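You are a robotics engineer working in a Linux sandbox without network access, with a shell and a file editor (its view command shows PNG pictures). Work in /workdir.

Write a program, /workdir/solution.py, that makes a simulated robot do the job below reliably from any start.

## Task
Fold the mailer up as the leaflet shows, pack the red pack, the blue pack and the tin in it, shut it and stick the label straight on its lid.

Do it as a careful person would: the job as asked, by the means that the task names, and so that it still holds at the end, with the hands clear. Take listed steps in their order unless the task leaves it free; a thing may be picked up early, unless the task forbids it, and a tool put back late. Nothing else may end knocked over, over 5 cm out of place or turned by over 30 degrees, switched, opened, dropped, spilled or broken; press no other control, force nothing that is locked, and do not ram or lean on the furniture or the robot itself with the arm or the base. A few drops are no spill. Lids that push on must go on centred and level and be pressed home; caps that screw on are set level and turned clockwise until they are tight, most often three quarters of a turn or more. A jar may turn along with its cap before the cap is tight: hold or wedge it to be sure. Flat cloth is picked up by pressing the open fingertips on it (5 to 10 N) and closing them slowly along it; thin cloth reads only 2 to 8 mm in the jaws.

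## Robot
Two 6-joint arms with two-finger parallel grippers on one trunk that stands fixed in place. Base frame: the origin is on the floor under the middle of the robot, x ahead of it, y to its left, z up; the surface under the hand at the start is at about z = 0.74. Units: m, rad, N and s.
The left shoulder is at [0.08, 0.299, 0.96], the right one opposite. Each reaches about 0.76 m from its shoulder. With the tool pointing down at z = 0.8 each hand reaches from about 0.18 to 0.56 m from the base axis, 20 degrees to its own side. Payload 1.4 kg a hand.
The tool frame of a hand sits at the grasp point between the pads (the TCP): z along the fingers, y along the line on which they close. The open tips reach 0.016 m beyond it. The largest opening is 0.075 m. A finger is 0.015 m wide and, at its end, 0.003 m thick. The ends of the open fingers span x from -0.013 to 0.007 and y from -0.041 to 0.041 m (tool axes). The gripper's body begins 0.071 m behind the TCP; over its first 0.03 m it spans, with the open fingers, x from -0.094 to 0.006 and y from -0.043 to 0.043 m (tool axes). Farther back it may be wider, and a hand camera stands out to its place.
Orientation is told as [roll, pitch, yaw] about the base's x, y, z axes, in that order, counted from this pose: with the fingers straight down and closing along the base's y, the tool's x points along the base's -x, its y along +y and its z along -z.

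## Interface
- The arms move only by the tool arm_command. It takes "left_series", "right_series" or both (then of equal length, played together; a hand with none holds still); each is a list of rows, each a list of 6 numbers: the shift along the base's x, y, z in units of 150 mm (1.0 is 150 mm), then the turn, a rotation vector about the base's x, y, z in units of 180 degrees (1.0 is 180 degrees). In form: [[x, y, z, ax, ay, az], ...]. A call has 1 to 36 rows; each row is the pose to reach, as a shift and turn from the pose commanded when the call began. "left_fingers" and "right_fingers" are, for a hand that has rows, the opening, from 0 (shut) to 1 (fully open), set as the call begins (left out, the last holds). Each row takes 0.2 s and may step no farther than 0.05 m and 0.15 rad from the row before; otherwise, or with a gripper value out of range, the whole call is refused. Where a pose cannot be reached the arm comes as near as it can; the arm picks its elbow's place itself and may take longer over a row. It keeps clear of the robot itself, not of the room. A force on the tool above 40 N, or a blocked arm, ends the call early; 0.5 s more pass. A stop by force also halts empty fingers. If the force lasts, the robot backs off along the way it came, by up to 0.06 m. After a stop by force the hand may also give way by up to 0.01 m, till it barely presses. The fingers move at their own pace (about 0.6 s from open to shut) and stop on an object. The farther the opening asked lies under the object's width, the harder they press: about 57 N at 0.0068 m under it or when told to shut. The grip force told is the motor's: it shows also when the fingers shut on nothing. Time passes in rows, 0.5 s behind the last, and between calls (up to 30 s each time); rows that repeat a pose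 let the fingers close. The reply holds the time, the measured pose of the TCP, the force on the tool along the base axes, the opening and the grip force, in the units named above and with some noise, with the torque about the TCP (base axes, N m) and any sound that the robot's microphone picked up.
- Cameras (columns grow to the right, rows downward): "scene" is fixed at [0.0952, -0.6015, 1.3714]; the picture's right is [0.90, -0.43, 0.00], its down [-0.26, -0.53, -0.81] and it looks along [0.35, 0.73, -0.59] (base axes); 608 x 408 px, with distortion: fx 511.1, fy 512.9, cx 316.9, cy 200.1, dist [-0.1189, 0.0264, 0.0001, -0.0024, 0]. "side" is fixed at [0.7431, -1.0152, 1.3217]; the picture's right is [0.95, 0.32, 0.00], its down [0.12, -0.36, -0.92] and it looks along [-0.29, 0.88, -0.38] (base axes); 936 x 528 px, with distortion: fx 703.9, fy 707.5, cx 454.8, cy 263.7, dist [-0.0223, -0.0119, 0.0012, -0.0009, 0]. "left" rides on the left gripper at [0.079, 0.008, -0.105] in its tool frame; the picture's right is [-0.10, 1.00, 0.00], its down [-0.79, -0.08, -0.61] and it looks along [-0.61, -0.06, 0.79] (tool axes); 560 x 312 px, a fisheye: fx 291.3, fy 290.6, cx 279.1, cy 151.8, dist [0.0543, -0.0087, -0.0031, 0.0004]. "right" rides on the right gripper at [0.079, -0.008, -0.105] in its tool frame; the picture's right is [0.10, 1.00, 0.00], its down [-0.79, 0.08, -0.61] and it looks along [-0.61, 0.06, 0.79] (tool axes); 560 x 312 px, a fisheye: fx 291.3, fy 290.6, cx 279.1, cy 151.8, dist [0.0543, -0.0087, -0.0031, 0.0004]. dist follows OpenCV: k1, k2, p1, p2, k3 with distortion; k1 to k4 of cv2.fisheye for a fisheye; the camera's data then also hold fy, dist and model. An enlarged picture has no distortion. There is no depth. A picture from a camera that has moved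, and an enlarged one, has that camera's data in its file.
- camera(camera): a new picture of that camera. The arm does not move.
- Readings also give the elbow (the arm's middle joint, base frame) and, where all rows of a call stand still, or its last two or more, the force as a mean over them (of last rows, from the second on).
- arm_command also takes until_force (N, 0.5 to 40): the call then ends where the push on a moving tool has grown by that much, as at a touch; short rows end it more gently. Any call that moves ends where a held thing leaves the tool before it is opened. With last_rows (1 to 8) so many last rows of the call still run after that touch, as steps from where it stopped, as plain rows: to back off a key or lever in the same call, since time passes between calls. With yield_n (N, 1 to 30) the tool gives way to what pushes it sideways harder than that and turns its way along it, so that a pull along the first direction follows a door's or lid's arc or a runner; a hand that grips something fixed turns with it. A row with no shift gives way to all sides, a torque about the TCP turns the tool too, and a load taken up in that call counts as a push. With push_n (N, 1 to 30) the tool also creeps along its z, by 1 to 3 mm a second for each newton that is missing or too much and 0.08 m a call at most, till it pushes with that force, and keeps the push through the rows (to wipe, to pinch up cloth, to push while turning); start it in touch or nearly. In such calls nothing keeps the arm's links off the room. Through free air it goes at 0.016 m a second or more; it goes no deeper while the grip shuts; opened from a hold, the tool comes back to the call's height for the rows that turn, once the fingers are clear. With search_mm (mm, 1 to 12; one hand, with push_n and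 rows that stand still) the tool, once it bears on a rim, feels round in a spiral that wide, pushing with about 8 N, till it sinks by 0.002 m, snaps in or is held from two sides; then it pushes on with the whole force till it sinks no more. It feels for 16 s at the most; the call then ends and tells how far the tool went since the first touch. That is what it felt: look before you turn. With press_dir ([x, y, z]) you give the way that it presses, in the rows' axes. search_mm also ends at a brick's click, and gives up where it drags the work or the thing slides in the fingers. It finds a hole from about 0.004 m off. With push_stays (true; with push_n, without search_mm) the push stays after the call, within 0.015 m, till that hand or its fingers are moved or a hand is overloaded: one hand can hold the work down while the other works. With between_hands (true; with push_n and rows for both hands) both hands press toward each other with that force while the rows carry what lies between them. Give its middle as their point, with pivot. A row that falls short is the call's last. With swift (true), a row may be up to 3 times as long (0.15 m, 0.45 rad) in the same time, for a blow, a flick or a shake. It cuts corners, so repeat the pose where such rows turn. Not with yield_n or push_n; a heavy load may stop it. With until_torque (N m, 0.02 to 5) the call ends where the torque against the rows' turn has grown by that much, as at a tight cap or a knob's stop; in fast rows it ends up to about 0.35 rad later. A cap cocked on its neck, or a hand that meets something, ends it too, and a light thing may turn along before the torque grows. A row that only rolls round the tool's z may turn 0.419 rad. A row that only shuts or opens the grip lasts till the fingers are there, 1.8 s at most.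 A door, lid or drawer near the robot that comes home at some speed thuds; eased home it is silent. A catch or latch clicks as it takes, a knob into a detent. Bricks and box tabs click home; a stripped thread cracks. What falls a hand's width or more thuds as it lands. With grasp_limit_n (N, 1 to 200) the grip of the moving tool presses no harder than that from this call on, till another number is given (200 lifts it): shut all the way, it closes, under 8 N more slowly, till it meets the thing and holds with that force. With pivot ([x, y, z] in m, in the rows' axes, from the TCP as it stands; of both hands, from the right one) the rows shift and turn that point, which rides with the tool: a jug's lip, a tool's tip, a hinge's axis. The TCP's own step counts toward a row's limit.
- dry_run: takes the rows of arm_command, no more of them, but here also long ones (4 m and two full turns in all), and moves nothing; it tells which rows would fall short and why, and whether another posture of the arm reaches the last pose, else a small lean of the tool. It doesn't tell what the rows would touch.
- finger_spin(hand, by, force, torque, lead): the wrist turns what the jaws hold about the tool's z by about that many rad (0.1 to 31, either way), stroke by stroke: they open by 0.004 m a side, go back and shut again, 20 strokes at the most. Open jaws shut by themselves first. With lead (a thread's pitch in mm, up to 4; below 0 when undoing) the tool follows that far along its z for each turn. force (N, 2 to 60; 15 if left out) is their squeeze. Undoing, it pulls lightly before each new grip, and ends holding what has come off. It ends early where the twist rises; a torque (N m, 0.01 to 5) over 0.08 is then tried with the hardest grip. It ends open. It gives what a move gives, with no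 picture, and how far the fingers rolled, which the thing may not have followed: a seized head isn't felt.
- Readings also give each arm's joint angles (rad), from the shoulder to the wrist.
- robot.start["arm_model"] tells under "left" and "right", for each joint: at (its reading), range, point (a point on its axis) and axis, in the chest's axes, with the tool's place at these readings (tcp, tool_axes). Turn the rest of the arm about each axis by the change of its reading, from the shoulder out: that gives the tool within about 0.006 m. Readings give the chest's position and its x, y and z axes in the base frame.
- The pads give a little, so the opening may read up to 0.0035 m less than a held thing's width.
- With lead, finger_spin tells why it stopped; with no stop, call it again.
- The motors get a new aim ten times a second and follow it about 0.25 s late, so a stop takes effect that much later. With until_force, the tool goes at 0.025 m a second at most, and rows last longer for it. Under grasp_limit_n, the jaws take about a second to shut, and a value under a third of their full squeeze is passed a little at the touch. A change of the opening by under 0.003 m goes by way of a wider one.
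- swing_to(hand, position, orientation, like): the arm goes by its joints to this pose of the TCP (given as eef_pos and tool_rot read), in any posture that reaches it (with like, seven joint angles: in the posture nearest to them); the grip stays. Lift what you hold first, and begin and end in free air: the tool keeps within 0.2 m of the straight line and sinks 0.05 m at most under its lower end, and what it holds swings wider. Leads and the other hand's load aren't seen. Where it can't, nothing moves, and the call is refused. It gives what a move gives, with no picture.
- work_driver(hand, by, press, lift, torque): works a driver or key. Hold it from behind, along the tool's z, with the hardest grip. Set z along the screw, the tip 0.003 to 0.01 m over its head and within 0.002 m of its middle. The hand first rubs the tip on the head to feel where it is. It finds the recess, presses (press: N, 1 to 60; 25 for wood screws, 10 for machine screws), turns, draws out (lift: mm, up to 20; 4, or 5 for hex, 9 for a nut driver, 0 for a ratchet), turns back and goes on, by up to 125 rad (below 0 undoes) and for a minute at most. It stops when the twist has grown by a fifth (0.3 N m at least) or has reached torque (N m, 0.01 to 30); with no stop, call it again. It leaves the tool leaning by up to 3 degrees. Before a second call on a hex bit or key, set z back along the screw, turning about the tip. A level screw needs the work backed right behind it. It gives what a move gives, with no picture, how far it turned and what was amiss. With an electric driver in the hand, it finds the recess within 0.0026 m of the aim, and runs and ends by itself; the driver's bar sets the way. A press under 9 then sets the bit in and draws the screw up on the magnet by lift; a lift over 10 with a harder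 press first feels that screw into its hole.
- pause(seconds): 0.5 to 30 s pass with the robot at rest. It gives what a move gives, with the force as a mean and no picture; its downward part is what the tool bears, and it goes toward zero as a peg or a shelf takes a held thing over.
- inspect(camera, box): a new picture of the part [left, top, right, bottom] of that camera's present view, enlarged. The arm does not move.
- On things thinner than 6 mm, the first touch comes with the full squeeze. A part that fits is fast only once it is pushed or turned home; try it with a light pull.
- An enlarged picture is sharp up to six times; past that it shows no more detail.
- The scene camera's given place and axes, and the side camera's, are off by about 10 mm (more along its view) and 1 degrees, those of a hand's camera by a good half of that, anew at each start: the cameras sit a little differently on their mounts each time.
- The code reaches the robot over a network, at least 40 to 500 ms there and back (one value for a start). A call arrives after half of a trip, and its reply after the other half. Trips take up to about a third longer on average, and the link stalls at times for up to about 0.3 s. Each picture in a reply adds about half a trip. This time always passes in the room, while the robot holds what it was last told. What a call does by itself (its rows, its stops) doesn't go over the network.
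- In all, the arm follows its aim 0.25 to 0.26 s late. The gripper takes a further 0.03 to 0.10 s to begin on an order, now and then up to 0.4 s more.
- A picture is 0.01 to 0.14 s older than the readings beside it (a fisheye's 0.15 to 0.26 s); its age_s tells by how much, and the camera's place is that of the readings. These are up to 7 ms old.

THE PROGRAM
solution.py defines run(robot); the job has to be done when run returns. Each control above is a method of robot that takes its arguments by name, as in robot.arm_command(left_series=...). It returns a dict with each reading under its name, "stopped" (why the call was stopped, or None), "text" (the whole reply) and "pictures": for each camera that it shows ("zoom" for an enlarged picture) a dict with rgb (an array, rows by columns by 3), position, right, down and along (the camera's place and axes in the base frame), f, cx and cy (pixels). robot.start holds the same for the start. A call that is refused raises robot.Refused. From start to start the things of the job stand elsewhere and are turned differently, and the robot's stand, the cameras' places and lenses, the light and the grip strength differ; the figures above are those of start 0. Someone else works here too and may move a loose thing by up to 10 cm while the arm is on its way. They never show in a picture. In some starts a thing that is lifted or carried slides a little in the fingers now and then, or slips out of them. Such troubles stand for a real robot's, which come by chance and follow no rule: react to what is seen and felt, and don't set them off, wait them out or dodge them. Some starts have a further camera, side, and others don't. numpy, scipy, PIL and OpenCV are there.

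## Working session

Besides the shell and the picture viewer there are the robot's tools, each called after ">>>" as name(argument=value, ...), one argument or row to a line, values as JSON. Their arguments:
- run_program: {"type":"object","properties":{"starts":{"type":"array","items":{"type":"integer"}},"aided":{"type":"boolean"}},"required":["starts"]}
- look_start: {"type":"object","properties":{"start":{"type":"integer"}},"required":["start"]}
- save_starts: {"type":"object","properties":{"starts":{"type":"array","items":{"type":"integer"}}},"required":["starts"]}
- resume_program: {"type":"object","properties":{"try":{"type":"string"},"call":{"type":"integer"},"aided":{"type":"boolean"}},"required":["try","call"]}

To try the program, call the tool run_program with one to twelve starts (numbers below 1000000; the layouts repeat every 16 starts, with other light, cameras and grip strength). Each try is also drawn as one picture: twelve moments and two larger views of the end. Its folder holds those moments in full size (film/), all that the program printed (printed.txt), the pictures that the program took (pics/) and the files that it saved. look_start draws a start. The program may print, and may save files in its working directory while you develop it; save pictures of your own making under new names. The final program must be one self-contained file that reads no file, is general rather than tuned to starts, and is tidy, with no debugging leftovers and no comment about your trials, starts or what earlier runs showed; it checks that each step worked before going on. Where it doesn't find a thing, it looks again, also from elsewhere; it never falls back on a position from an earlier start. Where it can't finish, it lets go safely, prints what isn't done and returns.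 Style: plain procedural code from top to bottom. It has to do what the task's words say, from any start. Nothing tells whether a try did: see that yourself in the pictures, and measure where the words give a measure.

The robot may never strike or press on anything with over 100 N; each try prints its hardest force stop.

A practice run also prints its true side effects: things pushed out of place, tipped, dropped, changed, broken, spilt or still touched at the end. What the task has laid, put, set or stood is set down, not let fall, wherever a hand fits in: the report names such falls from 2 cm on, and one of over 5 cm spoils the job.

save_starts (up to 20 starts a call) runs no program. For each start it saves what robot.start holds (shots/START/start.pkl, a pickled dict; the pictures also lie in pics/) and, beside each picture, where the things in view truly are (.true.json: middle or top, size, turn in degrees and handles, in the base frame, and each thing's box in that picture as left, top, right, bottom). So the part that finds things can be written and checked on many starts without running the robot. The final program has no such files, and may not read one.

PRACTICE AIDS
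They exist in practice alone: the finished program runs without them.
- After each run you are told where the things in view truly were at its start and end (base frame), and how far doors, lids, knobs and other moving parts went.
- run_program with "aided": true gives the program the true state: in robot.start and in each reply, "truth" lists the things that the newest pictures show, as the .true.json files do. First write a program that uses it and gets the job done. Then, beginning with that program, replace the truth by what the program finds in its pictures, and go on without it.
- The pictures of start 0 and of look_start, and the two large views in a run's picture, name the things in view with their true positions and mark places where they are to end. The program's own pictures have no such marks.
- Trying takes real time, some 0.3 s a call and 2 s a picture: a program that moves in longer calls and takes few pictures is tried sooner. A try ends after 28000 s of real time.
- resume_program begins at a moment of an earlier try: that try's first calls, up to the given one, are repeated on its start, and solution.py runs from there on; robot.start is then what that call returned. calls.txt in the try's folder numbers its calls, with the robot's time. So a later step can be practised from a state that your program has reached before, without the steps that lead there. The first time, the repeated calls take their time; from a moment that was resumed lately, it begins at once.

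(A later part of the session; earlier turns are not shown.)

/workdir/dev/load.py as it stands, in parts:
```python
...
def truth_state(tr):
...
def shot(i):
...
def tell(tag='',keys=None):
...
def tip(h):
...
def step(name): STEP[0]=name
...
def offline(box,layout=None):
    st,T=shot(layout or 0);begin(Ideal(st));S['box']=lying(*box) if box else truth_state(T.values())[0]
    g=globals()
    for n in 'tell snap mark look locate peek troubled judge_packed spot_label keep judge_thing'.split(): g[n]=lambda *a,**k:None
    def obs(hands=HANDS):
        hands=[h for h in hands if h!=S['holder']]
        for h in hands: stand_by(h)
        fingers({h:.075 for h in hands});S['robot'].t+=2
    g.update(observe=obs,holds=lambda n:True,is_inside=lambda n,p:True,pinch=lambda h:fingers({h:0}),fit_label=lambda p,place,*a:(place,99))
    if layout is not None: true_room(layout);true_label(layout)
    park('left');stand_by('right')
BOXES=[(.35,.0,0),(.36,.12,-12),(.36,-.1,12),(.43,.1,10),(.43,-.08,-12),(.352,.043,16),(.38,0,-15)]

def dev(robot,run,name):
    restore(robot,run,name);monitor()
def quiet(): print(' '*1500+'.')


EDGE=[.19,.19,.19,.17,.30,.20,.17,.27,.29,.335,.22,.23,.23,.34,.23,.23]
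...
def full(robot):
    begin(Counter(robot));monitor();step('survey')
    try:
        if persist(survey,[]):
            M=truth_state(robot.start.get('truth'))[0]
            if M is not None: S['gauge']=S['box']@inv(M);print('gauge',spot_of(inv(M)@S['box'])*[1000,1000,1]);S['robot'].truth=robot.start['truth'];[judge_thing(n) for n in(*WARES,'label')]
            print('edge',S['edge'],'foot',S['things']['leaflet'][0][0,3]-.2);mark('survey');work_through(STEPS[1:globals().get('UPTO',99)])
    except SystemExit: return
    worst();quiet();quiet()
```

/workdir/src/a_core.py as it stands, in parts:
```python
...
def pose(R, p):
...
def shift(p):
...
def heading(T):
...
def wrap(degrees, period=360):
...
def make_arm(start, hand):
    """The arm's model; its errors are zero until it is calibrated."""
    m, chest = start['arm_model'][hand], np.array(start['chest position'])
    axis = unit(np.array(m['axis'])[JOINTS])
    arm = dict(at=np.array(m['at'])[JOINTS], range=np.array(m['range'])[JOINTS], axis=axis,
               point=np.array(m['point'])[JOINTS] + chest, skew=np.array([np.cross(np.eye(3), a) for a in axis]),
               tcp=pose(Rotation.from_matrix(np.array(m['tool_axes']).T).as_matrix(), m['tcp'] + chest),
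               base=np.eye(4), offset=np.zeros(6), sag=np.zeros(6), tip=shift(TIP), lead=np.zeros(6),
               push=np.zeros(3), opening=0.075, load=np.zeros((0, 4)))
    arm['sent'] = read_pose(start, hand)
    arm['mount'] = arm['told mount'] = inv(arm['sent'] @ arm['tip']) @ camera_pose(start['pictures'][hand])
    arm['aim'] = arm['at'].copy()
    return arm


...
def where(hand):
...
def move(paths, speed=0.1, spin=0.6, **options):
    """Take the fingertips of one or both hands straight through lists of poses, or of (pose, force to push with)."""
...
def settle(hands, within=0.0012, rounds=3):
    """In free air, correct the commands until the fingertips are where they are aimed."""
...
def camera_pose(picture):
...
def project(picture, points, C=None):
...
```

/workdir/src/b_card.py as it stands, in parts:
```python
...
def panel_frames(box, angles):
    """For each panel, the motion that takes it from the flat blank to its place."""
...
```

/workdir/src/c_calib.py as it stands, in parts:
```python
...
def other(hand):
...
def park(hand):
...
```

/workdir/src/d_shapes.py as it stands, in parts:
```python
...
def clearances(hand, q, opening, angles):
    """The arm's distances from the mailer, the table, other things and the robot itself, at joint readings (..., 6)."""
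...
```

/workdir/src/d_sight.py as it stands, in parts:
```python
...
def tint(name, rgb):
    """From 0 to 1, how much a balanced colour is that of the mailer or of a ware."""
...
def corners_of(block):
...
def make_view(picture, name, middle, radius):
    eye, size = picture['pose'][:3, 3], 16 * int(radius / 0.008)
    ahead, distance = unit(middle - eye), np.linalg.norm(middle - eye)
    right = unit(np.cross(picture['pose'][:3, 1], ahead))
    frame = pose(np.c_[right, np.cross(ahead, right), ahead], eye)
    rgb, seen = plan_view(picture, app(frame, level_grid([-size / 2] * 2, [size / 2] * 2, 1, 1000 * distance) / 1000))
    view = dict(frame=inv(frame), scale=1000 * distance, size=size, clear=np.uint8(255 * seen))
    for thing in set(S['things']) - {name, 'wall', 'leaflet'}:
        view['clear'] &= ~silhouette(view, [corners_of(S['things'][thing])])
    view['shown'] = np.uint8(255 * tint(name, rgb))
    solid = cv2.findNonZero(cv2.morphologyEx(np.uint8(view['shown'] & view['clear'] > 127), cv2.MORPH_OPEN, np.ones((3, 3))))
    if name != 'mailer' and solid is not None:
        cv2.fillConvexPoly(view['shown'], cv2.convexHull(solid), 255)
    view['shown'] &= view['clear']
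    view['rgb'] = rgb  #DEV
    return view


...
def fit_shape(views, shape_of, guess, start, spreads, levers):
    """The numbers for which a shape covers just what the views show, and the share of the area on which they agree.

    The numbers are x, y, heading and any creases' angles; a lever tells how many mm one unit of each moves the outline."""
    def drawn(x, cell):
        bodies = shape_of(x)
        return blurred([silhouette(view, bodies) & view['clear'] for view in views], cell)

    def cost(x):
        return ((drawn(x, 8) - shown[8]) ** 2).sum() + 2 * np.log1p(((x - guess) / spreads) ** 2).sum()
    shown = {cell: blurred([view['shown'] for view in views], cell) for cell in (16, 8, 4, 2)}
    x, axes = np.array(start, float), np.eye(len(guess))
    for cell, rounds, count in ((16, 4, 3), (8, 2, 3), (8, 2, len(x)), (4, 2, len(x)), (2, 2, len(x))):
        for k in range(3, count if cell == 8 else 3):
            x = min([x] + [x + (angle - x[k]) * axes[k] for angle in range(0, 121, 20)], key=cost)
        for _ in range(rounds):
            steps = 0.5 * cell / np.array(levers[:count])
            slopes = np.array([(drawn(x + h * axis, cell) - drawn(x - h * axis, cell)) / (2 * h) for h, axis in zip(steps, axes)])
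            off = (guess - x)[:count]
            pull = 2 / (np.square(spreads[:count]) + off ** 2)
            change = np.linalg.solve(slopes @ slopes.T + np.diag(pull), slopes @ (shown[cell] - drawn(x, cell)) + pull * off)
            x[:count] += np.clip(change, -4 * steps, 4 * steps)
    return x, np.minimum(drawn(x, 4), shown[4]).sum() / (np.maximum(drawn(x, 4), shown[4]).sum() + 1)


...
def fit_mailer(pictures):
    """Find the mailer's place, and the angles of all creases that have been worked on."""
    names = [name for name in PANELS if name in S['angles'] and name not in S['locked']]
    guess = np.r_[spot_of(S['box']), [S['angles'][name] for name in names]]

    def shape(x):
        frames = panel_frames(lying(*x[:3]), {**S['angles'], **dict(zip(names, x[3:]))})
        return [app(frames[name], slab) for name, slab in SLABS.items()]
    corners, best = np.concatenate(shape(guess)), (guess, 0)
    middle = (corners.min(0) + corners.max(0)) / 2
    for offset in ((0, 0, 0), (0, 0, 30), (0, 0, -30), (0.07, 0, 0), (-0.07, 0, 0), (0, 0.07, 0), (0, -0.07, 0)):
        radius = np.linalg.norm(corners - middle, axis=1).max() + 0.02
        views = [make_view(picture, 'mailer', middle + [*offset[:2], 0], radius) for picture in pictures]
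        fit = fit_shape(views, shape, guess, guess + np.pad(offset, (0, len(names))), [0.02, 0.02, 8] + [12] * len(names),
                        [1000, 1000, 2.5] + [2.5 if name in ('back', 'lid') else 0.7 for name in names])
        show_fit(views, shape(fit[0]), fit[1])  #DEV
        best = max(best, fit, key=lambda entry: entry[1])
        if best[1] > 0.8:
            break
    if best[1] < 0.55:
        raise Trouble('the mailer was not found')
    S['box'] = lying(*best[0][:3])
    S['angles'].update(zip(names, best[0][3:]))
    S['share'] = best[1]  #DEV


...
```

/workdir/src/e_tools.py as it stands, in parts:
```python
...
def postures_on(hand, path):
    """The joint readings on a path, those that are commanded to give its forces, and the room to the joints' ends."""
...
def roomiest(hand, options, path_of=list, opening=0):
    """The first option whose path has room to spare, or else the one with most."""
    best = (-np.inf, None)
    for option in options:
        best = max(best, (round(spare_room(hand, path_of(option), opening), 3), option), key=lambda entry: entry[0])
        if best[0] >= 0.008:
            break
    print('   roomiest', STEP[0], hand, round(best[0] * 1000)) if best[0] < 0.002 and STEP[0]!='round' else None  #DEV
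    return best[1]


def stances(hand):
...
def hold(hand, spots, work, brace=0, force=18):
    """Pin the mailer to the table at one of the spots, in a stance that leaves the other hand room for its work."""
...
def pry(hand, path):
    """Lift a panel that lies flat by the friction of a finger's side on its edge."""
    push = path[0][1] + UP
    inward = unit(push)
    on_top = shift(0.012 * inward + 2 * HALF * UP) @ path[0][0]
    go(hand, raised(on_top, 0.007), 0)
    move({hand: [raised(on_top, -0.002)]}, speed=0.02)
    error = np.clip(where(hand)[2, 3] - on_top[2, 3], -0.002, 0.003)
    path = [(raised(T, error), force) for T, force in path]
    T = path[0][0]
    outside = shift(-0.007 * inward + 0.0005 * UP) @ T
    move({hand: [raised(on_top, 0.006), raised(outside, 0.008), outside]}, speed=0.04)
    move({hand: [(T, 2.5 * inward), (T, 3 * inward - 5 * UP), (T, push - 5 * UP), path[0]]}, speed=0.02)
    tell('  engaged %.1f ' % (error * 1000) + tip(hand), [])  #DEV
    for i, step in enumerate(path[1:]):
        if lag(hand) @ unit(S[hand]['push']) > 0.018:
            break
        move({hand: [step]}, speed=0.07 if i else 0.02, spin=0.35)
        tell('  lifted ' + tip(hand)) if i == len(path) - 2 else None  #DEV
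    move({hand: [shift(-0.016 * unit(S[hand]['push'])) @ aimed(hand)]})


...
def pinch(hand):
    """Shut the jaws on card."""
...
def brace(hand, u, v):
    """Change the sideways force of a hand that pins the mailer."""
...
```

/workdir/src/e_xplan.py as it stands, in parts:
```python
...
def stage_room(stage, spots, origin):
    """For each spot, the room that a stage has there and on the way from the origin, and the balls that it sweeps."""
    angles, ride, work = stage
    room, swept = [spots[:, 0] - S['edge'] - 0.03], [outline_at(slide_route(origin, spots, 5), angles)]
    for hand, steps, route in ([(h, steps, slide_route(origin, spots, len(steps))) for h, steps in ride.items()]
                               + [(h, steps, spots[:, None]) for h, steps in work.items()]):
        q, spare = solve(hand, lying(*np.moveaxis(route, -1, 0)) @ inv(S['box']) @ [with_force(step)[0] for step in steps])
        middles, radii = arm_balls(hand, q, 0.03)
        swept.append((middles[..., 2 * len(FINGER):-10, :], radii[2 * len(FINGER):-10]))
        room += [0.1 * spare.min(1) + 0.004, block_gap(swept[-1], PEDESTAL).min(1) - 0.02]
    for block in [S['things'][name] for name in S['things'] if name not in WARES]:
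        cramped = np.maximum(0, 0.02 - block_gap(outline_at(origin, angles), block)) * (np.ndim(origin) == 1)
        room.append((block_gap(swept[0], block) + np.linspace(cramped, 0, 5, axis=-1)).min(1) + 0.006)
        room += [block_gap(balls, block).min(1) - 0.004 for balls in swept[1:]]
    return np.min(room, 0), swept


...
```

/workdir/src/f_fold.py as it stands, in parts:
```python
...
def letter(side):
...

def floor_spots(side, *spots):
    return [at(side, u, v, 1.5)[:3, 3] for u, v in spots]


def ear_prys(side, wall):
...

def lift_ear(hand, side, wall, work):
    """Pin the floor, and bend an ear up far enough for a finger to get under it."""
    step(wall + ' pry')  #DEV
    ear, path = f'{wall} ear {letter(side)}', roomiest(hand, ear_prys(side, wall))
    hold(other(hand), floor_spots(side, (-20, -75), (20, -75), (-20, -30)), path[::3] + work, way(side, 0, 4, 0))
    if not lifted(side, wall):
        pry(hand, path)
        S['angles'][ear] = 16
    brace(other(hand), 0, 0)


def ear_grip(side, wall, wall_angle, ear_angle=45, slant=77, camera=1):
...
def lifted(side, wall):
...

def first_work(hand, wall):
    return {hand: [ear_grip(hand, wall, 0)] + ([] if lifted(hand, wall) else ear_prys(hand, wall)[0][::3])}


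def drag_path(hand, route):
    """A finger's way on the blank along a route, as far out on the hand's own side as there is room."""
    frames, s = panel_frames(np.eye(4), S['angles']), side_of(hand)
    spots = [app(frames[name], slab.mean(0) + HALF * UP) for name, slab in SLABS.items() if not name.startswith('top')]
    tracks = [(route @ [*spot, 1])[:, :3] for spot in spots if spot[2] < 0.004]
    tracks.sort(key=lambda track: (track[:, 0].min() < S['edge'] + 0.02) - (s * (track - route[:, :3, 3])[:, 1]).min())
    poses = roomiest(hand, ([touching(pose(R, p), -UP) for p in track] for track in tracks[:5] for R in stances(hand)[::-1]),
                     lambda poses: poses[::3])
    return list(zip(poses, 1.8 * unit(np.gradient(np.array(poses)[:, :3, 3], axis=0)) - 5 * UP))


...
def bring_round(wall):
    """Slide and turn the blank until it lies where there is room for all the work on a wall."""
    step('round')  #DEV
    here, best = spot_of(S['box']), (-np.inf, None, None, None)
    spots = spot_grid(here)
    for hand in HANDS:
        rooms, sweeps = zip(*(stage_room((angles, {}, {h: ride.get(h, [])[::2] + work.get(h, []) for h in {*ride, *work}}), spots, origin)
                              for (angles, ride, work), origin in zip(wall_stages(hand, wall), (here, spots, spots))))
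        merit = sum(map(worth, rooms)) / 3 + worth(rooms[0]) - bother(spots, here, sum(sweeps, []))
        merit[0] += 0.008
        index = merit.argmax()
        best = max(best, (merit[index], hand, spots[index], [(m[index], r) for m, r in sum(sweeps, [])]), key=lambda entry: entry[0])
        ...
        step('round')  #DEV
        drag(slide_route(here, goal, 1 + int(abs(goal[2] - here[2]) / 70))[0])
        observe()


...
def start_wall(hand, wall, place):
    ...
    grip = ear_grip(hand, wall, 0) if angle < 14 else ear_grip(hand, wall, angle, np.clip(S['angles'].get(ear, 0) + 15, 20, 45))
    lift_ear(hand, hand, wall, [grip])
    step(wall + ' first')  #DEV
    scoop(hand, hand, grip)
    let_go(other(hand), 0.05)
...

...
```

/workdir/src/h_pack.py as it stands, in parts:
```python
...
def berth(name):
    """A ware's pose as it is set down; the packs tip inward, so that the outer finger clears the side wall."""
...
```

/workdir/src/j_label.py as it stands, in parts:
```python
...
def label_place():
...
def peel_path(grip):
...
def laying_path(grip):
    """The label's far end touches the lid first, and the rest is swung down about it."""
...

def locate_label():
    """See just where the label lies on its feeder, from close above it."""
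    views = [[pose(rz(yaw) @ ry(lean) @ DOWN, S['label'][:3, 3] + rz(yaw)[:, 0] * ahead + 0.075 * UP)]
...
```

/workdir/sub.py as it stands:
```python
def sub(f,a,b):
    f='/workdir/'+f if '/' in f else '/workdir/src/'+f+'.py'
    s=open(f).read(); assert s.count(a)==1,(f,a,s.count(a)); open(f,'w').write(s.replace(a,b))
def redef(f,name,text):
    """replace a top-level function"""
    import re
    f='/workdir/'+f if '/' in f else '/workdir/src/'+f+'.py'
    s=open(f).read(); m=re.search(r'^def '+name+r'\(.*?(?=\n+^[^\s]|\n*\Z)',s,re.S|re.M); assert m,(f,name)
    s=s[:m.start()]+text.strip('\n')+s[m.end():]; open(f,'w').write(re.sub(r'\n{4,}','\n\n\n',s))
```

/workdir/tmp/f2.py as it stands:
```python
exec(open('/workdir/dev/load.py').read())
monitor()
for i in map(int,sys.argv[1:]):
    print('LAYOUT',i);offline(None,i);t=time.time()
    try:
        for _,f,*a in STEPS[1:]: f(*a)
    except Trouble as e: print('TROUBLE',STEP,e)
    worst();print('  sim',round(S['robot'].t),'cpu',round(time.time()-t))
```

```bash
cd /workdir; python3 - <<'E'
from sub import *
sub('e_xplan',"        swept.append((middles[..., 2 * len(FINGER):-10, :], radii[2 * len(FINGER):-10]))","        some = np.r_[0:2 * len(FINGER):7, 2 * len(FINGER):len(radii) - 10]\n        swept.append((middles[..., some, :], radii[some]))")
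sub('f_fold',"stances(hand)[::-1]),\n                     lambda poses: poses[::3])","stances(hand)[::-1]))")
redef('f_fold','first_work','''
def first_work(hand, wall):
    grip = ear_grip(hand, wall, 0)
    return {hand: [grip, beside_ear(hand, grip)] + ([] if lifted(hand, wall) else ear_prys(hand, wall)[0][::3])}
''')
redef('f_fold','scoop','''
def beside_ear(hand, T):
    return shift(way(hand, 0, 0.037, 0.001)) @ T


def scoop(hand, T):
    """Slip the lower finger under a slightly raised ear, and pinch it."""
    go(hand, beside_ear(hand, T), 0.028)
    settle([hand])
    move({hand: [T]}, speed=0.04)
    pinch(hand)
''')
redef('f_fold','lift_ear','''
def lift_ear(hand, wall, work):
    """Pin the floor, and bend an ear up far enough for a finger to get under it."""
    step(wall + ' pry')  #DEV
    ear, path = f'{wall} ear {letter(hand)}', roomiest(hand, ear_prys(hand, wall))
    spots = [at(hand, u, v, 1.5)[:3, 3] for u, v in ((-20, -75), (20, -75), (-20, -30))]
    hold(other(hand), spots, path[::3] + work, way(hand, 0, 4, 0))
    if not lifted(hand, wall):
        S['angles'][ear] = 0
        pry(hand, path)
        S['angles'][ear] = 16
        tell('  pried')  #DEV
    brace(other(hand), 0, 0)
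''')
redef('f_fold','floor_spots','')
sub('f_fold',"lift_ear(hand, hand, wall,","lift_ear(hand, wall,");sub('f_fold',"scoop(hand, hand, grip)","scoop(hand, grip)")
sub('e_tools',"""        tell('  lifted ' + tip(hand)) if i == len(path) - 2 else None  #DEV\n""","")
sub('e_tools'," and STEP[0]!='round' else"," else")
sub('j_label',"    locate_label()\n","    park('left')\n    locate_label()\n")
E
cat > tmp/l3.py <<'E'
exec(open('/workdir/dev/load.py').read())
for i in (3,6):
    offline((.4,-.03,12),i);park('left');S['angles']=dict(back=90,lid=90,tuck=90,front=90,**{f'{n} {s}':90 for n in SIDE+('wing',) for s in 'LR'});R=[]
    for bend,slant,camera in product((20,30,45,60,70,80),range(-60,106,15),(-1,1)):
        M=ry(bend)@rz(180+slant);w,b=M[:,0],camera*M[:,1];g=pose(np.c_[b,np.cross(b,w),-w],[-0.026,-0.0002*slant,0.007])
        q,_,room=postures_on('right',peel_path(g));c=clearances('right',q,np.array(.03),S['angles']);c0=clearances('right',q,0,S['angles'])
        q2,_,room2=postures_on('right',laying_path(g));c2=clearances('right',q2,0,S['angles'])
        p=min(c['pedestal'][:2].min(),c0['pedestal'].min())*1000
        R.append((min(room.min()*100,p,room2.min()*100),f"({bend} {slant} {camera}) room {(room*100).round()} ped {p:.0f} {c['pedestal'][1]*1000:.0f} things {c['things'].min()*1000:.0f} lay {room2.min()*100:.0f} q {np.degrees(q[1]).round()}"))
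    print(i,round(heading(S['label'])),*[r[1] for r in sorted(R)[::-1][:7]],sep='\n')
E
python3 tmp/l3.py | sed 's/  */ /g'
```

```text
3
15
(80 60 -1) room [30. 29. 24. 16. 1.] ped -13 6 things -4 lay 48 q [-47. 48. 117. 71. 61. 6.]
(80 75 -1) room [ 10. 7. 3. -3. -15.] ped -7 13 things -11 lay 22 q [-47. 64. 105. 84. 60. -2.]
(70 75 -1) room [ 9. 7. 3. -4. -15.] ped -7 12 things -10 lay 21 q [-47. 64. 105. 84. 58. -12.]
(60 75 -1) room [ 8. 6. 1. -5. -16.] ped -6 7 things -12 lay 20 q [-47. 64. 105. 85. 56. -22.]
(70 60 -1) room [31. 31. 25. 17. 3.] ped -17 2 things -5 lay 48 q [-49. 48. 117. 70. 58. -3.]
(45 75 -1) room [ 4. 2. -2. -8. -19.] ped -20 -20 things -17 lay 18 q [-47. 65. 105. 87. 52. -38.]
(60 60 -1) room [30. 30. 25. 17. 3.] ped -20 -1 things -8 lay 47 q [-51. 49. 118. 71. 54. -13.]
6
13
(80 60 -1) room [31. 30. 24. 16. 2.] ped 1 20 things -4 lay 48 q [-45. 49. 115. 71. 58. 9.]
(70 60 -1) room [32. 32. 26. 18. 4.] ped -3 16 things -5 lay 48 q [-47. 49. 116. 70. 54. -0.]
(80 45 -1) room [51. 52. 44. 35. 18.] ped -6 13 things -1 lay 45 q [-44. 32. 127. 58. 61. 19.]
(60 60 -1) room [32. 32. 26. 19. 4.] ped -6 13 things -8 lay 47 q [-49. 49. 117. 70. 51. -11.]
(80 0 -1) room [30. 35. 41. 51. 49.] ped -12 -1 things 3 lay 11 q [-24. -19. 155. 36. 84. 54.]
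(80 30 -1) room [61. 65. 61. 51. 32.] ped -13 6 things 0 lay 35 q [-41. 15. 138. 48. 66. 29.]
(70 45 -1) room [55. 56. 49. 40. 22.] ped -14 6 things -3 lay 45 q [-47. 32. 129. 56. 56. 10.]
```

```bash
cd /workdir; python3 - <<'E'
from sub import *
redef('j_label','peel_path','''
def peel_path(grip):
    """The lower finger goes down just beyond the label's end and lifts it, before the jaws shut and peel it off."""
    steps = (0.024 * abs(grip[0, 1]) - 0.027, -0.003), (0.002, 0.001), (0.003, 0.02), (0.012, 0.045), (0.018, 0.088)
    return [S['label'] @ shift([x, 0, z]) @ grip for x, z in steps]
''')
E
cat > off <<'E'
#!/bin/bash
./all16 tmp/f2.py "$@" | grep -v "label contrast\|on lid" | tr '\n' ';' | sed 's/LAYOUT/\nL/g; s/plan //g; s/ hold//g; s/right/R/g; s/left/L/g'
E
chmod +x off; time ./off 3 11
cat > solution.py <<'E'
LIMIT=1700
exec(open('/workdir/dev/load.py').read())
MAXT=1
def run(robot): full(robot)
E
```

```text
L 3; round L 24 [28.4 4.8 -17. ] [33. 7.5 6. ]; aside red pack [0.56 .4 ]; back L 10 [33 7 6] [33 7 6] [33 10 6] [39 10 -6]; front L 18 [39 10 -6] [39 10 12] [39 10 6] [39 10 6]; side L 17 [39 10 6] [39 12 -6]; side R 18 [39 12 -6] [39 7 6]; side roll R 20 [39 7 6] [39 7 6]; go L 4 -11; roomiest pack L -3; roomiest aside L -4; go L 3 -3; aside blue pack [0.56 .4 ]; wing R 20 [39 7 6] [39 7 6]; roomiest wing R -13; wing L 7 [39 7 6] [41 0 12]; go R 3 -3; roomiest label R -13; tight: aside l/room=0 wing r/leaflet=-2 tuck l/pedestal=3 label r/pedestal=-9 label r/room=2 label r/feeder=-9; sim 704 cpu 44;
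L 11; round L -76 [46.7 .8 64. ] [39. 12.5 6. ]; aside blue pack [0.5 .42]; aside red pack [0.36 .42]; back L 13 [39 12 6] [39 12 6] [45 15 12] [45 12 6]; front L -16 [45 12 6] [45 15 24] [41 22 6] [41 22 12]; aside red pack [0.62 .3 ]; side L 15 [41 22 12] [39 22 6]; side R 17 [39 22 6] [43 10 12]; side roll R 20 [43 10 12] [43 10 12]; go L 4 -2; wing R 20 [43 10 12] [43 10 12]; roomiest wing R -3; wing L 10 [43 10 12] [41 0 12]; go R 3 -3; roomiest label R -3; tight: aside l/pedestal=0 round r/feeder=-2 front pry r/feeder=-15 front first r/feeder=-6 front second l/wall=-1 take r/partner=0 take r/feeder=-8 side wedge r/feeder=2 wing r/feeder=0 tuck l/pedestal=3 tuck r/feeder=-16 label r/pedestal=2 label r/feeder=-7; sim 713 cpu 45;
real	0m45.885s
user	1m28.417s
sys	0m1.928s
```

>>> run_program(
  starts=[8,3],
  aided=true,
)

```text
start 8: the program crashed; ended at 0 s after 1 calls; force stops 0; side effects: none; picture: runs/069_start8/film.png
truly, at the start (base frame, m): mailer middle [0.491, -0.024, 0.741], turned 50.0 degrees; red pack middle [0.407, 0.306, 0.751], turned 70.0 degrees; mailer inside top [0.488, -0.021, 0.743], turned 50.0 degrees; blue pack middle [0.498, 0.305, 0.751], turned -70.0 degrees; tin middle [0.6, 0.319, 0.75], turned -130.0 degrees; label middle [0.577, -0.297, 0.815], turned -59.0 degrees; mailer left lid wing middle [0.293, 0.004, 0.741], turned to 0.0 degrees (shut 90.0, open 0.0); mailer left back ear middle [0.352, -0.06, 0.741], turned to 0.0 degrees (shut 90.0, open 0.0); mailer tuck flap middle [0.299, 0.136, 0.741], turned to -0.0 degrees (shut 90.0, open 0.0); mailer lid middle [0.361, 0.084, 0.741], turned to -0.0 degrees (shut 90.0, open 0.0); mailer left wall top middle [0.391, -0.145, 0.741], turned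 to 0.0 degrees (shut 90.0, open 0.0); mailer left outer wall middle [0.412, -0.12, 0.741], turned to -0.0 degrees (shut 90.0, open 0.0); mailer left inner wall middle [0.371, -0.169, 0.741], turned to 0.0 degrees (shut 90.0, open 0.0); mailer back wall middle [0.425, 0.031, 0.741], turned to -0.0 degrees (shut 90.0, open 0.0); mailer right lid wing middle [0.427, 0.167, 0.741], turned to 0.0 degrees (shut 90.0, open 0.0); mailer right back ear middle [0.501, 0.121, 0.741], turned to 0.0 degrees (shut 90.0, open 0.0)
truly, at the end (base frame, m): mailer middle [0.491, -0.024, 0.741], turned 50.0 degrees; red pack middle [0.407, 0.306, 0.751], turned 70.0 degrees; mailer inside top [0.488, -0.021, 0.743], turned 50.0 degrees; blue pack middle [0.498, 0.305, 0.751], turned -70.0 degrees; tin middle [0.6, 0.319, 0.75], turned -130.0 degrees; label middle [0.577, -0.297, 0.815], turned -59.0 degrees; mailer left lid wing middle [0.293, 0.004, 0.741], turned to 0.0 degrees (shut 90.0, open 0.0); mailer left back ear middle [0.352, -0.06, 0.741], turned to 0.0 degrees (shut 90.0, open 0.0); mailer tuck flap middle [0.299, 0.136, 0.741], turned to -0.0 degrees (shut 90.0, open 0.0); mailer lid middle [0.361, 0.084, 0.741], turned to -0.0 degrees (shut 90.0, open 0.0); mailer left wall top middle [0.391, -0.145, 0.741], turned to 0.0 degrees (shut 90.0, open 0.0); mailer left outer wall middle [0.412, -0.12, 0.741], turned to -0.0 degrees (shut 90.0, open 0.0); mailer left inner wall middle [0.371, -0.169, 0.741], turned to 0.0 degrees (shut 90.0, open 0.0); mailer back wall middle [0.425, 0.031, 0.741], turned to -0.0 degrees (shut 90.0, open 0.0); mailer right lid wing middle [0.427, 0.167, 0.741], turned to 0.0 degrees (shut 90.0, open 0.0); mailer right back ear middle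 [0.501, 0.121, 0.741], turned to 0.0 degrees (shut 90.0, open 0.0)
truly, parts that move: mailer left lid wing turns from 90 (shut) to 0 (open) degrees: 0 at the start, 0 to 0 on the way, 0 at the end; mailer left back ear turns from 90 (shut) to 0 (open) degrees: 0 at the start, 0 to 0 on the way, 0 at the end; mailer tuck flap turns from 90 (shut) to 0 (open) degrees: -0 at the start, -0 to -0 on the way, -0 at the end; mailer lid turns from 90 (shut) to 0 (open) degrees: -0 at the start, -0 to -0 on the way, -0 at the end; mailer left wall top turns from 90 (shut) to 0 (open) degrees: 0 at the start, 0 to 0 on the way, 0 at the end; mailer left outer wall turns from 90 (shut) to 0 (open) degrees: -0 at the start, -0 to -0 on the way, -0 at the end; mailer left inner wall turns from 90 (shut) to 0 (open) degrees: 0 at the start, 0 to 0 on the way, 0 at the end; mailer back wall turns from 90 (shut) to 0 (open) degrees: -0 at the start, -0 to -0 on the way, -0 at the end
Traceback (most recent call last):
  File "solution.py", line 4, in run
    def run(robot): full(robot)
                    ~~~~^^^^^^^
  File "<string>", line 184, in full
  File "/workdir/src/k_main.py", line 30, in persist
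    action(*arguments)
    ~~~~~~^^^^^^^^^^^^
  File "/workdir/src/c_calib.py", line 111, in survey
    pictures = circle_blank('left') + circle_blank('right')
               ~~~~~~~~~~~~^^^^^^^^
  File "/workdir/src/c_calib.py", line 92, in circle_blank
    park(other(hand))
    ~~~~^^^^^^^^^^^^^
  File "/workdir/src/c_calib.py", line 12, in park
    go(hand, pose(rz(-20 * side_of(hand)) @ DOWN, [0.3, 0.37 * side_of(hand), 0.96]))
    ~~^^^^^^^^^^^^^^^^^^^^^^^^^^^^^^^^^^^^^^^^^^^^^^^^^^^^^^^^^^^^^^^^^^^^^^^^^^^^^^^
  File "/workdir/src/e_tools.py", line 58, in go
    end_gaps, end_places = least_clearance(hand, ends) - 0.002, tip_pose(arm, ends)[:, :3, 3]
                           ~~~~~~~~~~~~~~~^^^^^^^^^^^^
  File "/workdir/src/e_tools.py", line 40, in least_clearance
    return np.min(list(clearances(hand, q, S[hand]['opening'], S['angles']).values()), 0)
                       ~~~~~~~~~~^^^^^^^^^^^^^^^^^^^^^^^^^^^^^^^^^^^^^^^^^^
  File "/workdir/src/d_shapes.py", line 64, in clearances
    things=np.min([block_gap(near, block) for block in [MAST, *S['things'].values()]], 0),
                   ~~~~~~~~~^^^^^^^^^^^^^
  File "/workdir/src/d_shapes.py", line 37, in block_gap
    beyond = np.abs(app(inv(block[0]), balls[0])) - block[1]
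                        ~~~^^^^^^^^^^
  File "/workdir/src/a_core.py", line 58, in inv
    return pose(T[:3, :3].T, -T[:3, :3].T @ T[:3, 3])
                ~^^^^^^^^
TypeError: 'float' object is not subscriptable

start 3: the program crashed; ended at 0 s after 1 calls; force stops 0; side effects: none; picture: runs/069_start3/film.png
truly, at the start (base frame, m): mailer middle [0.284, 0.048, 0.741], turned -107.0 degrees; red pack middle [0.525, 0.297, 0.751], turned -146.0 degrees; mailer inside top [0.288, 0.047, 0.743], turned -107.0 degrees; blue pack middle [0.389, 0.408, 0.751], turned -52.0 degrees; tin middle [0.27, 0.391, 0.75], turned 87.0 degrees; label middle [0.232, -0.31, 0.815], turned -75.0 degrees; mailer right outer wall middle [0.249, -0.072, 0.741], turned to -0.0 degrees (shut 90.0, open 0.0); mailer left inner wall middle [0.339, 0.229, 0.741], turned to 0.0 degrees (shut 90.0, open 0.0); mailer back wall middle [0.367, 0.023, 0.741], turned to -0.0 degrees (shut 90.0, open 0.0); mailer right back ear middle [0.331, -0.089, 0.741], turned to 0.0 degrees (shut 90.0, open 0.0); mailer front wall middle [0.203, 0.072, 0.741], turned to 0.0 degrees (shut 90.0, open 0.0); mailer right wall top middle [0.239, -0.103, 0.741], turned to 0.0 degrees (shut 90.0, open 0.0); mailer right front ear middle [0.17, -0.04, 0.741], turned to -0.0 degrees (shut 90.0, open 0.0); mailer left wall top middle [0.329, 0.199, 0.741], turned to 0.0 degrees (shut 90.0, open 0.0); mailer left front ear middle [0.237, 0.184, 0.741], turned to -0.0 degrees (shut 90.0, open 0.0); mailer right inner wall middle [0.23, -0.133, 0.741], turned to 0.0 degrees (shut 90.0, open 0.0)
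truly, at the end (base frame, m): mailer middle [0.284, 0.048, 0.741], turned -107.0 degrees; red pack middle [0.525, 0.297, 0.751], turned -146.0 degrees; mailer inside top [0.288, 0.047, 0.743], turned -107.0 degrees; blue pack middle [0.389, 0.408, 0.751], turned -52.0 degrees; tin middle [0.27, 0.391, 0.75], turned 87.0 degrees; label middle [0.232, -0.31, 0.815], turned -75.0 degrees; mailer right outer wall middle [0.249, -0.072, 0.741], turned to -0.0 degrees (shut 90.0, open 0.0); mailer left inner wall middle [0.339, 0.229, 0.741], turned to 0.0 degrees (shut 90.0, open 0.0); mailer back wall middle [0.367, 0.023, 0.741], turned to -0.0 degrees (shut 90.0, open 0.0); mailer right back ear middle [0.331, -0.089, 0.741], turned to 0.0 degrees (shut 90.0, open 0.0); mailer front wall middle [0.203, 0.072, 0.741], turned to 0.0 degrees (shut 90.0, open 0.0); mailer right wall top middle [0.239, -0.103, 0.741], turned to 0.0 degrees (shut 90.0, open 0.0); mailer right front ear middle [0.17, -0.04, 0.741], turned to -0.0 degrees (shut 90.0, open 0.0); mailer left wall top middle [0.329, 0.199, 0.741], turned to 0.0 degrees (shut 90.0, open 0.0); mailer left front ear middle [0.237, 0.184, 0.741], turned to -0.0 degrees (shut 90.0, open 0.0); mailer right inner wall middle [0.23, -0.133, 0.741], turned to 0.0 degrees (shut 90.0, open 0.0)
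truly, parts that move: mailer right outer wall turns from 90 (shut) to 0 (open) degrees: -0 at the start, -0 to -0 on the way, -0 at the end; mailer left inner wall turns from 90 (shut) to 0 (open) degrees: 0 at the start, 0 to 0 on the way, 0 at the end; mailer back wall turns from 90 (shut) to 0 (open) degrees: -0 at the start, -0 to -0 on the way, -0 at the end; mailer right back ear turns from 90 (shut) to 0 (open) degrees: 0 at the start, 0 to 0 on the way, 0 at the end; mailer front wall turns from 90 (shut) to 0 (open) degrees: 0 at the start, 0 to 0 on the way, 0 at the end; mailer right wall top turns from 90 (shut) to 0 (open) degrees: 0 at the start, 0 to 0 on the way, 0 at the end; mailer right front ear turns from 90 (shut) to 0 (open) degrees: -0 at the start, -0 to -0 on the way, -0 at the end; mailer left wall top turns from 90 (shut) to 0 (open) degrees: 0 at the start, 0 to 0 on the way, 0 at the end
Traceback (most recent call last):
  File "solution.py", line 4, in run
    def run(robot): full(robot)
                    ~~~~^^^^^^^
  File "<string>", line 184, in full
  File "/workdir/src/k_main.py", line 30, in persist
    action(*arguments)
    ~~~~~~^^^^^^^^^^^^
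  File "/workdir/src/c_calib.py", line 111, in survey
    pictures = circle_blank('left') + circle_blank('right')
               ~~~~~~~~~~~~^^^^^^^^
  File "/workdir/src/c_calib.py", line 92, in circle_blank
    park(other(hand))
    ~~~~^^^^^^^^^^^^^
  File "/workdir/src/c_calib.py", line 12, in park
    go(hand, pose(rz(-20 * side_of(hand)) @ DOWN, [0.3, 0.37 * side_of(hand), 0.96]))
    ~~^^^^^^^^^^^^^^^^^^^^^^^^^^^^^^^^^^^^^^^^^^^^^^^^^^^^^^^^^^^^^^^^^^^^^^^^^^^^^^^
  File "/workdir/src/e_tools.py", line 58, in go
    end_gaps, end_places = least_clearance(hand, ends) - 0.002, tip_pose(arm, ends)[:, :3, 3]
                           ~~~~~~~~~~~~~~~^^^^^^^^^^^^
  File "/workdir/src/e_tools.py", line 40, in least_clearance
    return np.min(list(clearances(hand, q, S[hand]['opening'], S['angles']).values()), 0)
                       ~~~~~~~~~~^^^^^^^^^^^^^^^^^^^^^^^^^^^^^^^^^^^^^^^^^^
  File "/workdir/src/d_shapes.py", line 64, in clearances
    things=np.min([block_gap(near, block) for block in [MAST, *S['things'].values()]], 0),
                   ~~~~~~~~~^^^^^^^^^^^^^
  File "/workdir/src/d_shapes.py", line 37, in block_gap
    beyond = np.abs(app(inv(block[0]), balls[0])) - block[1]
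                        ~~~^^^^^^^^^^
  File "/workdir/src/a_core.py", line 58, in inv
    return pose(T[:3, :3].T, -T[:3, :3].T @ T[:3, 3])
                ~^^^^^^^^
TypeError: 'float' object is not subscriptable
```

```bash
cd /workdir; sed -i 's/^WALL=\[/WALLY=[/; s/WALL\[i\]/WALLY[i]/' dev/load.py; cat > tmp/f3.py <<'E'
exec(open('/workdir/dev/load.py').read())
os.chdir('/tmp')
i=int(sys.argv[1]);st,T=shot(i);B0=truth_state(T.values())[0]
class Syn(Ideal):
    def camera(s,camera):
        p=dict(st['pictures'][camera]);im=np.full_like(p['rgb'],(185,178,162));C=where(camera)@S[camera]['told mount'] if camera in HANDS else camera_pose(p)
        def fill(P,col):
            P=np.array(P);P=np.concatenate([np.linspace(a,b,8) for a,b in zip(P,np.roll(P,1,0))]);P=P[app(inv(C),P)[:,2]>.01]
            if len(P)>2: cv2.fillConvexPoly(im,cv2.convexHull(np.int32(project(p,P,C)*16)),col,cv2.LINE_AA,4)
        if camera=='scene': fill([(0,-.4,.74),(EDGE[i],-.4,.74),(EDGE[i],.4,.74),(0,.4,.74)],(100,90,90))
        F=panel_frames(S['box'] if 'edge' in S else B0,S['angles'])
        for n in PANELS: fill(app(F[n],SLABS[n]),(165,131,93))
        for n,col in zip(WARES,((200,156,47),(185,72,64),(82,102,152))):
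            t=T[n];P=berth(n) if n in S['packed'] else S['things'][n][0] if n in MOVED and n in S['things'] else pose(rz(t['yaw']),t['centre'])
            fill(corners_of((P,np.array(SIZES[n])/2)) if n!='tin' else app(P,[(.021*np.cos(a),.021*np.sin(a),.0105) for a in np.arange(0,6.3,.4)]),col)
        t=T['label'];L=pose(rz(wrap(t['yaw']+90,180)),t['centre']);fill(corners_of((L@shift([.04,0,-.037]),np.array([.06,.06,.037]))),(80,80,85))
        if STEP[0] in('stick','press'): L=label_place()
        if STEP[0]!='label' or S['right']['opening']>0: fill(corners_of((L,np.array([.044,.03,0]))),(250,245,240))
        if camera in HANDS:
            for k in(-1,1): fill(app(where(camera),[(.005,k*.0375,0),(.005,k*.04,0),(.005,k*.06,-.06),(.005,k*.0375,-.06)]),(60,60,60))
        p['rgb']=im;return {'pictures':{camera:p}}
MOVED=set();_pa=put_aside
def put_aside(n,s): _pa(n,s);MOVED.add(n)
mark=keep=snap=peek=tell=quiet=lambda *a,**k:None;holds=lambda n:True
Counter=lambda r:r
r=Syn(st);t=time.time();full(r);print('sim',r.t,'cpu',time.time()-t)
E
timeout 500 python3 tmp/f3.py 8 2>&1 | grep -v "pinch\|plan" | cut -c1-100
```

```text
199 307 218 180 174 210 290 219 307 211 209 190 251 315 185 244    arms rms 0.43
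edge 0.29500000000000015 foot 0.7150000000000001
   round left 26 [ 49.03  -2.39 139.98] [38.  5.  0.]
   aside red pack [0.43 0.4 ]
OBS round [420.15 -26.83  70.01] 0.99 {}
OBS round [390.08   5.07  35.02] 0.99 {}
OBS round [379.66  50.28   0.04] 0.99 {}
   aside blue pack [0.55 0.4 ]
OBS back carry [380.04  25.17 -11.97] 0.99 {'back ear L': 1, 'back': 84, 'back ear R': 0}
OBS front carry [379.89  50.39   0.08] 0.99 {'back ear L': 2, 'back': 84, 'back ear R': 1, 'front ea
OBS take [380.03  51.26   0.01] 0.99 {'back ear L': 2, 'back': 85, 'back ear R': 1, 'front ear L': -
OBS nudge [380.    52.16   0.01] 0.99 {'back ear L': 2, 'back': 86, 'back ear R': 92, 'front ear L':
OBS side roll [380.07  52.36  -0.09] 0.99 {'back ear L': 2, 'back': 86, 'back ear R': 92, 'front ear
OBS side hold [380.12  52.52  -0.01] 0.99 {'back ear L': 3, 'back': 86, 'front ear L': -1}
OBS take [380.18  51.93   0.1 ] 0.99 {'back ear L': 4, 'back': 87, 'front ear L': -1}
OBS nudge [380.1   51.31   0.19] 0.99 {'back ear L': 92, 'back': 86, 'front ear L': 92}
OBS side roll [380.33  50.89   0.2 ] 0.99 {'back ear L': 92, 'back': 86, 'front ear L': 92, 'outer L
OBS side roll [380.59  50.91   0.18] 0.99 {'back': 87}
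   go left 4 -4
   go left 3 -1
OBS pack [380.72  50.91   0.22] 0.65 {'back': 87}
   packed []
OBS take [381.01  50.34   0.25] 0.74 {'back': 87}
OBS wing [381.16  49.92   0.17] 0.74 {'back': 87, 'wing L': 95}
   roomiest wing hold right -2
OBS wing hold [381.39  50.19   0.16] 0.66 {'back': 87, 'wing L': 95}
OBS take [400.14 -24.33  11.93] 0.68 {'back': 88, 'wing L': 96}
OBS wing [400.18 -23.8   11.81] 0.66 {'back': 88, 'wing L': 97, 'wing R': 92}
   go right 3 -3
OBS crease [400.48 -24.22  11.82] 0.78 {'back': 88, 'wing L': 98, 'wing R': 93, 'lid': 4, 'tuck': 77
OBS tuck [400.58 -23.98  11.82] 0.63 {'back': 91, 'wing L': 98, 'wing R': 93, 'lid': 90, 'tuck': 100
   label contrast 118.33829
   roomiest label right -2
Trouble: the mailer was not found
   at press call 311 l at [-14.8 176.8 198.5] aim [-15. 177. 198.] F [0. 0. 0.] r at [  13.5 -176.5 
Trouble: the mailer was not found
   at press call 312 l at [-14.8 176.8 198.5] aim [-15. 177. 198.] F [0. 0. 0.] r at [  13.5 -176.5 
Trouble: the mailer was not found
   at press call 313 l at [-14.8 176.8 198.5] aim [-15. 177. 198.] F [0. 0. 0.] r at [  13.5 -176.5 
Trouble: the mailer was not found
   at press call 314 l at [-14.8 176.8 198.5] aim [-15. 177. 198.] F [0. 0. 0.] r at [  13.5 -176.5 
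  tight: round r/feeder=-1 front pry l/partner=2 tuck l/pedestal=-1 label r/feeder=-5 stick r/room=1
sim 755.8999999999991 cpu 57.556357860565186
```

```bash
cd /workdir; python3 - <<'E'
from sub import *
sub('d_sight',"""    solid = cv2.findNonZero(cv2.morphologyEx(np.uint8(view['shown'] & view['clear'] > 127), cv2.MORPH_OPEN, np.ones((3, 3))))
    if name != 'mailer' and solid is not None:
        cv2.fillConvexPoly(view['shown'], cv2.convexHull(solid), 255)
""","""    for ware in S['packed'] if name == 'mailer' else [name]:
        patches = cv2.morphologyEx(np.uint8(tint(ware, rgb) * view['clear'] > 127), cv2.MORPH_CLOSE, np.ones((9, 9)))
        for patch in cv2.findContours(patches, cv2.RETR_EXTERNAL, cv2.CHAIN_APPROX_SIMPLE)[0]:
            cv2.fillConvexPoly(view['shown'], cv2.convexHull(patch), 255)
""")
sub('d_sight',"    return x, np.minimum(drawn(x, 4), shown[4]).sum() / (np.maximum(drawn(x, 4), shown[4]).sum() + 1)","    common = np.minimum(drawn(x, 4), shown[4]).sum()\n    return x, common / (drawn(x, 4).sum() + 0.3 * (shown[4].sum() - common) + 1)")
sub('d_sight',"best[1] < 0.55","best[1] < 0.5")
sub('f_fold',"/ 70))[0])","/ 76))[0])")
sub('dev/load.py',"def quiet(): print(' '*1500+'.')","def quiet(): print(' '*2500+'.',flush=True)")
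sub('dev/load.py',"    except SystemExit: return\n","    except SystemExit: return\n    except Exception: import traceback;print(traceback.format_exc())\n")
E
timeout 500 python3 tmp/f3.py 3 2>&1 | grep -v "pinch\|plan" | cut -c1-70 | tail -12
```

```text
OBS take [409.72 -24.31  11.94] 0.98 {'back': 85, 'wing L': 98}
OBS wing [409.55 -23.54  11.7 ] 0.98 {'back': 85, 'wing L': 101, 'wing
   go right 3 -4
OBS crease [409.4  -23.97  11.64] 0.97 {'back': 85, 'wing L': 101, 'wi
OBS tuck [409.11 -23.74  11.69] 0.97 {'back': 90, 'wing L': 101, 'wing
   label contrast 104.3103
   roomiest label right -13
OBS press [408.64 -23.69  11.55] 0.79 {'back': 91, 'wing L': 101, 'win
   on lid [0. 0. 0.] 85.10657
The mailer is folded, packed, shut and labelled.
  tight: back ear l/partner=2 wing r/leaflet=-7 crease r/room=0 tuck l
sim 720.7999999999996 cpu 47.62608075141907
```

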